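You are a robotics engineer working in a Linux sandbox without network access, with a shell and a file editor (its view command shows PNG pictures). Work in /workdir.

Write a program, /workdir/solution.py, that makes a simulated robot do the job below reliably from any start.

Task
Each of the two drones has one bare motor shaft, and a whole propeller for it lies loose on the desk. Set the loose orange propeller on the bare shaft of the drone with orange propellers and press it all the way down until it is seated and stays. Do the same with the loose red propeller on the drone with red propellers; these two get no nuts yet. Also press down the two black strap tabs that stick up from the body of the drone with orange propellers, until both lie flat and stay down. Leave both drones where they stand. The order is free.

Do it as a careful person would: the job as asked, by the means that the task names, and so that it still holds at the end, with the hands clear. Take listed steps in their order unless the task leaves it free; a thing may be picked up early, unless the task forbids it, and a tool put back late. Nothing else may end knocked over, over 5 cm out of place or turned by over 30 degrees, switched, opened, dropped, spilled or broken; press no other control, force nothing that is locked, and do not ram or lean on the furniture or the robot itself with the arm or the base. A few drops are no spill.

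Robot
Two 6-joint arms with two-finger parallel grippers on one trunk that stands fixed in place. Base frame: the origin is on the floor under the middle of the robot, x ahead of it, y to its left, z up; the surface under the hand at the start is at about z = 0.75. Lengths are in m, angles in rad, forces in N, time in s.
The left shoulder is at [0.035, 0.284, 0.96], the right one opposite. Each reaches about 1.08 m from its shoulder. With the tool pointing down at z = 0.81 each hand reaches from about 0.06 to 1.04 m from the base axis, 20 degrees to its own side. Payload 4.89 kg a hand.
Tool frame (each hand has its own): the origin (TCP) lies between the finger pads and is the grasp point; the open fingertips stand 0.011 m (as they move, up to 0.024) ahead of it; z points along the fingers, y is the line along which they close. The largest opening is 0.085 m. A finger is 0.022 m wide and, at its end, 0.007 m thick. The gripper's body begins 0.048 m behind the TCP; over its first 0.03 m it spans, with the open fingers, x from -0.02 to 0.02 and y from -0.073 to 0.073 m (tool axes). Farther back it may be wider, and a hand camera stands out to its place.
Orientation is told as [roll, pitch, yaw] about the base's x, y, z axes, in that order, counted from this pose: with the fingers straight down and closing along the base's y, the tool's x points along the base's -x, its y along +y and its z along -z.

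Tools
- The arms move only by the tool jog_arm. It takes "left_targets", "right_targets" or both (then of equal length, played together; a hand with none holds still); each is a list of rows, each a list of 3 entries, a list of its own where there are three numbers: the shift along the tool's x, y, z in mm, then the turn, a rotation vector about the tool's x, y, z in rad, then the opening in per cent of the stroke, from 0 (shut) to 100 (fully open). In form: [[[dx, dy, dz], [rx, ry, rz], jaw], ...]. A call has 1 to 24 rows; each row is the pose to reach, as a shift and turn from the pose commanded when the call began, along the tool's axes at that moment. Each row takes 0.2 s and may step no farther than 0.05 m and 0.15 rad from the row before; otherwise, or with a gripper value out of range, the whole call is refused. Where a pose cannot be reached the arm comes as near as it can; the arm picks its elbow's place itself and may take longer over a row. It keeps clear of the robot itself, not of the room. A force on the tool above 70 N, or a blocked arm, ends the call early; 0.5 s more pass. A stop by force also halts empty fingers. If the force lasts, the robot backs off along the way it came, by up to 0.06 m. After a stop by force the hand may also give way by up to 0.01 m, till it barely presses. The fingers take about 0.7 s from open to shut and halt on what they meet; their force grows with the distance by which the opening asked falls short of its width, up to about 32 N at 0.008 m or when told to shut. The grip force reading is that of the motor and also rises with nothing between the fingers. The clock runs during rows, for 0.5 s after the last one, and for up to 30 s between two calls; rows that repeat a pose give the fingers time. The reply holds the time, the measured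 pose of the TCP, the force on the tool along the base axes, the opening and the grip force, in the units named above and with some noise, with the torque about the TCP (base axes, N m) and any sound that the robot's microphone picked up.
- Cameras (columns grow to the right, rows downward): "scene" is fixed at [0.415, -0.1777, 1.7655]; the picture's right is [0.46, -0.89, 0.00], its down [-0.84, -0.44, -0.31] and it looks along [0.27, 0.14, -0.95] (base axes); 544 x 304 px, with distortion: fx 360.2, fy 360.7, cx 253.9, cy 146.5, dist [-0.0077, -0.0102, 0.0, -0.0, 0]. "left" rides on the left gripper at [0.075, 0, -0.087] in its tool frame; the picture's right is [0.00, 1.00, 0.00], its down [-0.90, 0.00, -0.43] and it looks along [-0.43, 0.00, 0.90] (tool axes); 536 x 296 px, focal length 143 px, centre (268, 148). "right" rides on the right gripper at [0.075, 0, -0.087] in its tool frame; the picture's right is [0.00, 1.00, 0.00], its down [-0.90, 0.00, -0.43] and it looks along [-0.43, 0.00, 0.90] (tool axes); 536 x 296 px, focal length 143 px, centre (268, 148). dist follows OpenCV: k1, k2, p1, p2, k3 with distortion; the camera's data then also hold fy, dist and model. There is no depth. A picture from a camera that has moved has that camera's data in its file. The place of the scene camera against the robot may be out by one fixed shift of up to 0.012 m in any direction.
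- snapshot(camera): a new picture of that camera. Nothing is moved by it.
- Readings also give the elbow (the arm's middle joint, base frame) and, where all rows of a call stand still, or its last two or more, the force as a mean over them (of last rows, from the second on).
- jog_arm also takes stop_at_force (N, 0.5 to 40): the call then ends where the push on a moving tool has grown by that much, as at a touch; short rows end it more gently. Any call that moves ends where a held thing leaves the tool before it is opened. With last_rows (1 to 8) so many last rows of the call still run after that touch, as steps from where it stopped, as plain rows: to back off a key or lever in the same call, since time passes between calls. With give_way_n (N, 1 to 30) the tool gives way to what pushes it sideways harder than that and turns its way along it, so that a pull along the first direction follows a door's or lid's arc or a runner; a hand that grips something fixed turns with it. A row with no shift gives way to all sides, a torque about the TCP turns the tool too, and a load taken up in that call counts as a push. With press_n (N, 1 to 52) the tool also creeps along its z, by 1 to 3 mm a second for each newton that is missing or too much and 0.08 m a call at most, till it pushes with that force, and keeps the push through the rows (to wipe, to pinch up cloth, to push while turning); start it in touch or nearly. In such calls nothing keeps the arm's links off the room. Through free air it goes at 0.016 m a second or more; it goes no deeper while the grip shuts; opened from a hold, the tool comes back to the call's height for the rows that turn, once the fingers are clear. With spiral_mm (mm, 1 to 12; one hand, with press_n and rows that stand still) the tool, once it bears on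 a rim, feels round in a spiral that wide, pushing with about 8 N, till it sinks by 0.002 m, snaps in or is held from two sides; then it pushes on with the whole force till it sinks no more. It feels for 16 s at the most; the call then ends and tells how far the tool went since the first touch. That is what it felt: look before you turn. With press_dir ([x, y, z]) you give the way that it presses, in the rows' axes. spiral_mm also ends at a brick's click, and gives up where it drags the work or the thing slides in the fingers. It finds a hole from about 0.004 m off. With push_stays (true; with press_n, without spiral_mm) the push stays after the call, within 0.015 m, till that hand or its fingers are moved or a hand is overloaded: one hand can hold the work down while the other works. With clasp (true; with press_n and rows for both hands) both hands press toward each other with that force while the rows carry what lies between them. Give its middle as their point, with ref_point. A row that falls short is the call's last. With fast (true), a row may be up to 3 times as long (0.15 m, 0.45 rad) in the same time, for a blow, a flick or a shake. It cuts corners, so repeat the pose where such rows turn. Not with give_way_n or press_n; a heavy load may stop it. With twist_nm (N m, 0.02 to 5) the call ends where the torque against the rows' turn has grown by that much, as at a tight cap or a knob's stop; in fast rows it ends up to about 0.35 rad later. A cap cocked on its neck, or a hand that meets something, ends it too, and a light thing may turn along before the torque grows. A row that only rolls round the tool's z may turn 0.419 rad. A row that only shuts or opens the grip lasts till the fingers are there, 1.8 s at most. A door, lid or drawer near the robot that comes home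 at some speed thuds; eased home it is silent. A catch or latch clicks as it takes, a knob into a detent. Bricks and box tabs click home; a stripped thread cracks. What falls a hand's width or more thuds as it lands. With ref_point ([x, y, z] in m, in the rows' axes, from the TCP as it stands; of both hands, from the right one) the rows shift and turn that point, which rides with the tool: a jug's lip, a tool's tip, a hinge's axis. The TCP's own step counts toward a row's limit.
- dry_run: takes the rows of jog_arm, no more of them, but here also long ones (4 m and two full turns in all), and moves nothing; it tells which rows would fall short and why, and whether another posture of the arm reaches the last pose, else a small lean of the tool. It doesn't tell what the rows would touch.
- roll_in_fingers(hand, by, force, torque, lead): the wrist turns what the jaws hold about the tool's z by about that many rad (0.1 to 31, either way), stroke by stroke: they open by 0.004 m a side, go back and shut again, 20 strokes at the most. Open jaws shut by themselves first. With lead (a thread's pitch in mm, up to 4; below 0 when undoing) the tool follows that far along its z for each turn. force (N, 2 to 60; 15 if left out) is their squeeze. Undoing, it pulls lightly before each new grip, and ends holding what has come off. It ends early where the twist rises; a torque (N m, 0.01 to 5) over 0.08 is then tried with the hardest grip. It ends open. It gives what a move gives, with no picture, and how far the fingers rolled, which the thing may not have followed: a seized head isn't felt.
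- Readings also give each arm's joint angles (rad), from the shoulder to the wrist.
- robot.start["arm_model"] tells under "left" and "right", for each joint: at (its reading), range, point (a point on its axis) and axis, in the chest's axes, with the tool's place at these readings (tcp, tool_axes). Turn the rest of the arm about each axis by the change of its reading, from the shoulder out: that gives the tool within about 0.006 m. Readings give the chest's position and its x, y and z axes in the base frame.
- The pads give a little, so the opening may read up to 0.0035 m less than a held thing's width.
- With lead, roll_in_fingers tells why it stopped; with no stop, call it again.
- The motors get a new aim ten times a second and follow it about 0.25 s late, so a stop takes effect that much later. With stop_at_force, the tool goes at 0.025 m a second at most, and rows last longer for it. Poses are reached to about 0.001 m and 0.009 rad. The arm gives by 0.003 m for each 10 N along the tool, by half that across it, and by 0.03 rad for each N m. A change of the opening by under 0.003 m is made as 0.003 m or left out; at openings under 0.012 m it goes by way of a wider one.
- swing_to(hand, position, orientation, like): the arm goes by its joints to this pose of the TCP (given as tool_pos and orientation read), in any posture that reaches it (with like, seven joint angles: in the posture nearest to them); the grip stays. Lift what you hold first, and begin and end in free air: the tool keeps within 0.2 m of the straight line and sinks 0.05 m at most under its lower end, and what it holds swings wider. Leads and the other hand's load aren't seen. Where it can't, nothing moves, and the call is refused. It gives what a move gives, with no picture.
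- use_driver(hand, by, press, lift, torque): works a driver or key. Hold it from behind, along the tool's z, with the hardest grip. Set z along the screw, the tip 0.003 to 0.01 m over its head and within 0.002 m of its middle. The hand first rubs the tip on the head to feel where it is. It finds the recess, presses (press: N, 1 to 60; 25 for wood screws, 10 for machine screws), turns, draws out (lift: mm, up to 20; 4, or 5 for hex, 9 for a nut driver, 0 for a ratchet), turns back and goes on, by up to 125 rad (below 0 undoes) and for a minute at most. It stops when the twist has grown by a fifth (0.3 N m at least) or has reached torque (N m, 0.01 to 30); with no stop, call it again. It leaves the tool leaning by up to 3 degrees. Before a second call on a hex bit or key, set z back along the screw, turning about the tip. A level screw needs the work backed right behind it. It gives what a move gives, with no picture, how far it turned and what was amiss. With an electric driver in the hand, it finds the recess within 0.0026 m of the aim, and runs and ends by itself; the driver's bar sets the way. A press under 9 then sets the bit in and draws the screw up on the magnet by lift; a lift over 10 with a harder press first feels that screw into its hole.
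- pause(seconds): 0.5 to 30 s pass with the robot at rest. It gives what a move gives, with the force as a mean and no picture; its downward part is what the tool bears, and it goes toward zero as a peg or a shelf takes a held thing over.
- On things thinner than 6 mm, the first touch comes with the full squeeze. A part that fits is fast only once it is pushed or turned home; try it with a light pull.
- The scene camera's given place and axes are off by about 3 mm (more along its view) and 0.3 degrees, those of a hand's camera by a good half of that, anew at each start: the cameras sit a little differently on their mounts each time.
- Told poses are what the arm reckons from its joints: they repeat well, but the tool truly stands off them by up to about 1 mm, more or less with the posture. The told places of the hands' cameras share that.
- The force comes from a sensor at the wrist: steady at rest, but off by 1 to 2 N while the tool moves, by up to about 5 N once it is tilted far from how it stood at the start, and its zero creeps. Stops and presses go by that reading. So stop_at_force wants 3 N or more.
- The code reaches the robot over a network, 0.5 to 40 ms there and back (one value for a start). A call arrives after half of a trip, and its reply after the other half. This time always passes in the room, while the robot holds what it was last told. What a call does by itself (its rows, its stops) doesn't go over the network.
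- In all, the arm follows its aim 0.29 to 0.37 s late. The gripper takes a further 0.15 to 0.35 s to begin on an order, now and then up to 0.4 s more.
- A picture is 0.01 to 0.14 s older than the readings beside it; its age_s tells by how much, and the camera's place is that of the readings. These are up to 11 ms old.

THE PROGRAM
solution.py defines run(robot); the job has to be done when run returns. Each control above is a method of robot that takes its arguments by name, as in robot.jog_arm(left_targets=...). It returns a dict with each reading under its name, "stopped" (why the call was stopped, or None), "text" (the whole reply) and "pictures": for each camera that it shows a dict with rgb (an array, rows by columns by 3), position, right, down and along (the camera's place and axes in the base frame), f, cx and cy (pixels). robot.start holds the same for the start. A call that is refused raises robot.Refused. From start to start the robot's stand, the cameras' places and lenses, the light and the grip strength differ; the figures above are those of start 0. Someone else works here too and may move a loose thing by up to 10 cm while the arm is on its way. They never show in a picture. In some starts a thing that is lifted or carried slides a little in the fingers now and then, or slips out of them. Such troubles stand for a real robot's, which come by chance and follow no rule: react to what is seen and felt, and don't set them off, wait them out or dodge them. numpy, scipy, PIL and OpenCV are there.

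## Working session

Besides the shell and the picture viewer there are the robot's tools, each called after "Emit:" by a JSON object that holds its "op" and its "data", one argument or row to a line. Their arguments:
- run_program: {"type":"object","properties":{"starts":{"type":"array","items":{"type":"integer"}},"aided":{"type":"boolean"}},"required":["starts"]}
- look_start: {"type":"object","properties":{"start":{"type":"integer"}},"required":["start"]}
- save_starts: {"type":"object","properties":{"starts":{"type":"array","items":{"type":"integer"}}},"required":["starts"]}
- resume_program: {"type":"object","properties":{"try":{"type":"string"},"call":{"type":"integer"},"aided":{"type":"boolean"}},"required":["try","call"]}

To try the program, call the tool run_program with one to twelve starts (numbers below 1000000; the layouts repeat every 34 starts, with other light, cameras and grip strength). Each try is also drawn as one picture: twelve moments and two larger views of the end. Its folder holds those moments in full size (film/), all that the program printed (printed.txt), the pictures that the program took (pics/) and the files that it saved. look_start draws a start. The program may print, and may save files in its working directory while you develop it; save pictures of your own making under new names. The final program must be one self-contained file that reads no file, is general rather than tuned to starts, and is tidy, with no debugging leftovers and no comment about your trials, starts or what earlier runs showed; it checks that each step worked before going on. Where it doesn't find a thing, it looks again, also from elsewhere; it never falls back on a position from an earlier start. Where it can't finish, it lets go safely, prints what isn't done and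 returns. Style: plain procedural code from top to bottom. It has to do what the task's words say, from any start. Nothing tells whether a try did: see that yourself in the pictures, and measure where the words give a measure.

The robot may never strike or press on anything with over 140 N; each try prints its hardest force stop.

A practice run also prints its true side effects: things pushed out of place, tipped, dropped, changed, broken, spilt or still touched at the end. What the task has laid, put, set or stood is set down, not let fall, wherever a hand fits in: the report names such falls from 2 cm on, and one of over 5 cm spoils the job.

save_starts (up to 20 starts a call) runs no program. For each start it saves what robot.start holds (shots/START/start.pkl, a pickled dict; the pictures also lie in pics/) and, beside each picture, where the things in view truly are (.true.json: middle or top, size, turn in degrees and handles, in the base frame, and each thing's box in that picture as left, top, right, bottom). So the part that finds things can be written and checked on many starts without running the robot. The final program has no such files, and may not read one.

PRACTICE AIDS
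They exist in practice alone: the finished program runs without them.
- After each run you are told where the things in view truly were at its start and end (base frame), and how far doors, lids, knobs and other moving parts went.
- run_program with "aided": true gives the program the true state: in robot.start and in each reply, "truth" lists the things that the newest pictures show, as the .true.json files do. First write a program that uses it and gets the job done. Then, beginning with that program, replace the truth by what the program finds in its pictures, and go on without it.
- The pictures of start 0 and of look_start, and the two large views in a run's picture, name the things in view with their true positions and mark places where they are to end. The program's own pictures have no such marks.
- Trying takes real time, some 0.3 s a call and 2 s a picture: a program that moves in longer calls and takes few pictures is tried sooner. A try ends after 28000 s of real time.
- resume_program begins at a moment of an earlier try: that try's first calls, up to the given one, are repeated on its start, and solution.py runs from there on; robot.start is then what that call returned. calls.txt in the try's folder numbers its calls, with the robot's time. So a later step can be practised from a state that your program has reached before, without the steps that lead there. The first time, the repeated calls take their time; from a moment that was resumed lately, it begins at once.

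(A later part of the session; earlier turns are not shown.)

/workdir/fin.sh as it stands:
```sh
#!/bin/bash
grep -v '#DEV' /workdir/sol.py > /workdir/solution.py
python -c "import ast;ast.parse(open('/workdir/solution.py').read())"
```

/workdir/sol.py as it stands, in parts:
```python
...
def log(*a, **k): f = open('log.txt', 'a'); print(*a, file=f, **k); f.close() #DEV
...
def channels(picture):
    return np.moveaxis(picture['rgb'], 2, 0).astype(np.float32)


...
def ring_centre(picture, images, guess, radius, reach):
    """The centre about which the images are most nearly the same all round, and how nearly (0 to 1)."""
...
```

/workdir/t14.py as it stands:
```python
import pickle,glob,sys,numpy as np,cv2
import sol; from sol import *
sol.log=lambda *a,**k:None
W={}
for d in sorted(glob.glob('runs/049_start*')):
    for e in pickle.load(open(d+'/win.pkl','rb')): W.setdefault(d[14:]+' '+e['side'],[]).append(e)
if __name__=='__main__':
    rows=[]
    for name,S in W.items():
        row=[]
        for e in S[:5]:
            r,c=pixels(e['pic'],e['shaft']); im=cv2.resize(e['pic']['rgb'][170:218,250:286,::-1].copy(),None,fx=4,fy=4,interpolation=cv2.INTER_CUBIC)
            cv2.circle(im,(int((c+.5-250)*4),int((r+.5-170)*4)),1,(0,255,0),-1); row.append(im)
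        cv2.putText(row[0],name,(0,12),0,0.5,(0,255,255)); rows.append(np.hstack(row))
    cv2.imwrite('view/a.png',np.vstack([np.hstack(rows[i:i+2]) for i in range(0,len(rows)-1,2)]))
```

```bash
cd /workdir && ./fin.sh && cp sol.py sol_v4.py && cat e37.py && cat > t15.py <<'E'
from t14 import *
for rad in (0.0035,0.0042,0.005):
  print('radius',rad)
  for name,S in W.items():
    out=[]
    for e in S[:5]:
        pic=e['pic']; sub=40*np.log(channels(pic)+15)
        tip,sc=ring_centre(pic,[sub.mean(0)],e['shaft']+np.array([0.0007,-0.0006,0]),rad,0.0025)
        out.append('%5.2f %5.2f (%.2f)'%(*(1000*(tip-e['shaft'])[:2]),sc))
    print(name.ljust(10),' | '.join(out))
E
python t15.py
```

```text
DATA = []
_thread = thread_onto
_sight = sight_shaft
LAST = {}
def sight_shaft(arm, guess, yaw):
    LAST['tip'] = _sight(arm, guess, yaw); return LAST['tip']
def thread_onto(arm, grip):
    shaft = LAST['tip']; ahead = heading(reading(arm, 'orientation')[2]); rng = np.random.default_rng(2)
    for k in range(15):
        d = [0.011, 0.013, 0.015, 0.018, 0.022][k % 5]
        aim = shaft - d * ahead + np.r_[rng.uniform(-0.0012, 0.0012, 2), 0] + (HUB_HALF_HEIGHT + 0.007) * UP
        p, a = tool_pose(arm)
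        shift(arm, aim - (p + a @ grip), 0.005)
        pic = look(arm); hole = held_hole(arm, pic, grip)
        if hole is None: return False
        DATA.append(dict(side=arm.side, pic=pic, hole=hole, shaft=shaft, d=d))
    pickle.dump(DATA, open('win.pkl', 'wb'))
    return False
ATTEMPTS = 1
def run(robot):
    arms = setup(robot); drones = {}
    find_drone(arms, 'orange', drones); find_drone(arms, 'red', drones)
    for colour in ('orange', 'red'): fit_propeller(arms, colour, drones)
radius 0.0035
14 right   -1.03  1.62 (0.72) | -0.10  1.71 (0.58) |  0.19 -0.16 (0.64) |  0.06  0.00 (0.87) | -0.14 -0.27 (0.71)
14 left    -0.26  0.04 (0.92) | -0.08 -0.56 (0.90) | -0.08 -0.20 (0.94) | -0.37 -0.27 (0.93) | -0.32 -0.18 (0.48)
23 right    0.19  0.24 (0.80) |  0.48  0.16 (0.80) |  0.46 -0.18 (0.79) |  0.48  0.09 (0.90) |  0.17 -0.04 (0.68)
23 left    -0.14 -0.18 (0.95) | -0.23  0.16 (0.87) |  0.01  0.07 (0.84) | -0.46  0.24 (0.86) | -0.08  0.24 (0.69)
5 right     0.26  0.36 (0.77) |  0.06  0.82 (0.68) | -0.01  0.18 (0.64) | -0.21  0.07 (0.72) | -0.06  0.20 (0.80)
5 left     -0.50  0.09 (0.94) | -0.61 -0.13 (0.92) | -0.59 -0.18 (0.93) | -0.74 -0.11 (0.88) | -1.06  0.00 (0.86)
8 right    -0.08  0.22 (0.56) | -0.30  0.16 (0.68) | -0.32 -0.04 (0.93) | -0.21 -0.20 (0.75) | -0.39  0.20 (0.85)
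8 left     -0.26  0.27 (0.97) | -0.12  0.36 (0.94) |  0.06  0.36 (0.90) | -0.06  0.18 (0.90) | -0.06  0.38 (0.82)
radius 0.0042
14 right   -0.83  1.53 (0.69) |  0.23 -0.04 (0.60) |  0.39 -0.02 (0.62) |  0.01  0.04 (0.84) | -0.10 -0.20 (0.77)
14 left    -0.28  0.00 (0.86) | -0.12 -0.58 (0.88) | -0.21 -0.24 (0.88) | -0.48 -0.36 (0.84) |  3.03 -2.51 (0.29)
23 right    0.21  0.31 (0.80) |  0.48  0.20 (0.81) |  0.43 -0.11 (0.75) |  0.46  0.13 (0.88) |  0.14  0.04 (0.54)
23 left    -0.12 -0.16 (0.93) | -0.30  0.09 (0.80) | -0.12 -0.07 (0.73) | -0.50  0.13 (0.80) | -0.17  0.07 (0.50)
5 right     0.30  0.40 (0.80) |  0.14  0.82 (0.73) |  0.12  0.29 (0.63) | -0.21  0.13 (0.79) | -0.06  0.24 (0.85)
5 left     -0.52  0.09 (0.93) | -0.63 -0.16 (0.91) | -0.63 -0.20 (0.90) | -0.86 -0.22 (0.78) | -1.21 -0.11 (0.75)
8 right     0.01  0.44 (0.56) | -0.14  0.29 (0.61) | -0.32  0.02 (0.89) | -0.23 -0.09 (0.74) | -0.43  0.27 (0.88)
8 left     -0.28  0.29 (0.95) | -0.21  0.33 (0.91) | -0.10  0.31 (0.83) | -0.19  0.07 (0.80) | -0.17  0.31 (0.63)
radius 0.005
14 right   -0.52  1.42 (0.58) |  0.39  0.07 (0.55) |  0.79  0.07 (0.47) | -0.01  0.13 (0.75) | -0.14 -0.11 (0.71)
14 left    -0.28 -0.07 (0.68) | -0.30 -0.78 (0.77) | -0.39 -0.40 (0.69) | -0.59 -0.51 (0.60) |  2.77 -2.51 (0.23)
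23 right    0.26  0.36 (0.71) |  0.54  0.24 (0.70) |  0.43 -0.13 (0.67) |  0.41  0.20 (0.77) |  0.12  0.09 (0.38)
23 left    -0.12 -0.18 (0.83) | -0.43 -0.07 (0.67) | -0.32 -0.27 (0.54) | -0.52 -0.07 (0.64) | -0.14 -0.07 (0.28)
5 right     0.50  0.49 (0.69) |  0.32  0.93 (0.61) |  0.41  0.38 (0.48) | -0.03  0.20 (0.71) | -0.03  0.33 (0.82)
5 left     -0.57  0.07 (0.87) | -0.77 -0.22 (0.85) | -0.79 -0.24 (0.82) | -1.03 -0.40 (0.54) | -1.41 -0.29 (0.52)
8 right     0.32  0.98 (0.46) |  0.08  0.27 (0.41) | -0.39  0.00 (0.85) | -0.21 -0.02 (0.61) | -0.50  0.33 (0.85)
8 left     -0.34  0.24 (0.84) | -0.30  0.24 (0.78) | -0.28  0.20 (0.63) | -0.37 -0.16 (0.57) | -0.14  0.29 (0.42)
```

```bash
cd /workdir && grep -l spiral *.py; grep -n spiral e*.py sol_v*.py | cut -c1-200 | head -20; ls; ls runs | tail -30
```

```text
e12.py
e4.py
e7.py
e12.py:36:            move(h,hold=2,press_n=9,spiral_mm=3); p,Q=pose(h); b=R.T@(p+Q@held-m)*1000
e4.py:22:    r=move(h,hold=3,press_n=20,spiral_mm=3); show(h,'spiral'); print(r['text'].split('\n')[-3:]); snap(h,'pressed'); print(tr(name)); snap('left','side')
e7.py:40:        move(h,hold=3,press_n=20,spiral_mm=4); print(pose(h)[0],heard()); see(h,'pressed')
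base.py
crop.py
dev.py
e1.py
e10.py
e11.py
e12.py
e13.py
e14.py
e15.py
e16.py
e2.py
e20.py
e21.py
e22.py
e23.py
e24.py
e25.py
e26.py
e3.py
e30.py
e31.py
e32.py
e33.py
e34.py
e35.py
e36.py
e37.py
e4.py
e5.py
e6.py
e7.py
e8.py
e9.py
ed.py
fin.sh
geo.py
lean.py
lg.sh
mk.sh
mont.py
pics
rp.py
runs
see.py
shots
sol.py
sol_v1.py
sol_v2.py
sol_v3.py
sol_v4.py
solution.py
start0
t1.py
t10.py
t11.py
t12.py
t13.py
t14.py
t15.py
t2.py
t3.py
t4.py
t5.py
t6.py
t7.py
t8.py
t9.py
truth.py
v1.py
view
vis.py
041_start15
041_start16
041_start17
041_start18
042_start16
043_start0
043_start1
044_start2
044_start3
045_start19
045_start20
045_start21
045_start22
045_start23
045_start24
045_start25
045_start26
046_start21
046_start23
047_start11
047_start14
047_start21
047_start23
047_start5
047_start8
048_start21
049_start14
049_start23
049_start5
049_start8
```

```bash
cd /workdir && for d in runs/045_start*; do echo "== $d $(grep -c '  probe' $d/log.txt)"; grep -E "  probe|press |held|no hold|propeller" $d/log.txt | cut -c1-90; done | head -150
```

```text
== runs/045_start19 2
  propeller orange [ 0.703 -0.382  0.756  0.     0.     0.515]
  held [4.  1.6] 0.0137 17.0
  probe right depth 9.3 True
  press 20 corner -15.9 True 0.0137
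  propeller red [0.72  0.378 0.756 0.    0.    0.813]
  held [2.  1.8] 0.0137 18.2
  probe left depth 9.2 True
  press 20 corner -18.0 True 0.0137
== runs/045_start20 2
  propeller orange [ 0.701 -0.326  0.756  0.     0.     0.515]
  held [-0.8  1.5] 0.0133 17.1
  probe right depth 10.8 True
  press 20 corner -16.5 True 0.0133
  propeller red [0.723 0.428 0.756 0.    0.    0.807]
  held [1.8 2.5] 0.0137 17.3
  probe left depth 9.8 True
  press 20 corner -18.3 True 0.0137
== runs/045_start21 6
  propeller orange [ 0.749 -0.382  0.756  0.     0.     0.49 ]
  held [0.6 1.7] 0.0137 17.9
  probe right depth 2.3 False
  probe right depth 2.2 False
  probe right depth 2.3 False
  probe right depth 10.5 True
  press 20 corner -15.5 True 0.0137
  propeller red [0.77  0.378 0.756 0.    0.    0.813]
  held [2.  2.2] 0.0137 17.0
  probe left depth 1.6 False
  probe left depth 10.6 True
  press 20 corner -17.4 True 0.0137
== runs/045_start22 4
  propeller orange [ 0.7   -0.381  0.756  0.     0.     0.496]
  held [0.6 1.8] 0.0136 18.0
  probe right depth 2.4 False
  probe right depth 2.3 False
  probe right depth 10.0 True
  press 20 corner -15.6 True 0.0136
  propeller red [0.724 0.38  0.756 0.    0.    0.807]
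  held [4.3 2.3] 0.0131 19.4
  probe left depth 9.9 True
  press 20 corner -19.6 True 0.0131
== runs/045_start23 13
  propeller orange [ 0.752 -0.38   0.756  0.     0.     0.496]
  held [3.3 1.7] 0.0136 20.6
  probe right depth 2.5 False
  probe right depth 2.1 False
  probe right depth 2.2 False
  probe right depth 2.3 False
  probe right depth 2.2 False
  probe right depth 2.2 False
  probe right depth 2.3 False
  probe right depth 2.3 False
  propeller orange [ 0.755 -0.379  0.756  0.     0.     0.534]
  held [3.2 1.6] 0.0136 19.5
  probe right depth 2.3 False
  probe right depth 2.4 False
  probe right depth 11.0 True
  press 20 corner -15.7 True 0.0136
  propeller red [0.768 0.379 0.756 0.    0.    0.819]
  held [2.2 2.4] 0.0136 18.2
  probe left depth 1.2 False
  probe left depth 10.3 True
  press 20 corner -17.4 True 0.0136
== runs/045_start24 6
  propeller orange [ 0.702 -0.384  0.756  0.     0.     0.509]
  held [2.2 1.5] 0.0136 15.5
  probe right depth 0.3 False
  STOP stopped in row 5 (right hand): the held thing left the tool; the commanded pose is 
  propeller orange [ 0.695 -0.212  0.8    0.776 -0.054  0.397]
  propeller orange [ 0.688 -0.381  0.756  0.     0.     0.819]
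  held [2.5 2. ] 0.0136 16.5
  STOP stopped in row 1 (right hand): the held thing left the tool; the commanded pose is 
  propeller orange [ 0.696 -0.387  0.756  0.     0.     0.857]
  held [2.3 1.3] 0.0136 15.9
  probe right depth 2.4 False
  probe right depth 2.7 False
  probe right depth 10.7 True
  press 20 corner -16.0 True 0.0136
  propeller red [0.719 0.375 0.756 0.    0.    0.813]
  held [0.5 1.5] 0.0133 17.7
  probe left depth 4.7 False
  probe left depth 10.2 True
  press 20 corner -17.8 True 0.0136
== runs/045_start25 3
  propeller orange [ 0.75  -0.382  0.756  0.     0.     0.502]
  held [1.4 1.8] 0.0137 17.8
  probe right depth 1.3 False
  probe right depth 10.0 True
  press 20 corner -16.5 True 0.0137
  propeller red [0.768 0.383 0.756 0.    0.    0.819]
  held [1.8 1.9] 0.0137 19.1
  probe left depth 10.7 True
  press 20 corner -16.7 True 0.0137
== runs/045_start26 4
  propeller orange [ 0.699 -0.383  0.756  0.     0.     0.49 ]
  held [0.1 1.8] 0.0137 21.0
  probe right depth 2.1 False
  probe right depth 2.2 False
  probe right depth 9.2 True
  press 20 corner -15.7 True 0.0137
  propeller red [0.721 0.378 0.756 0.    0.    0.813]
  held [0.5 2.1] 0.0137 17.4
  probe left depth 9.4 True
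  press 20 corner -17.6 True 0.0137
```

```bash
cd /workdir && cp sol.py solution.py
```

```text
(no output)
```

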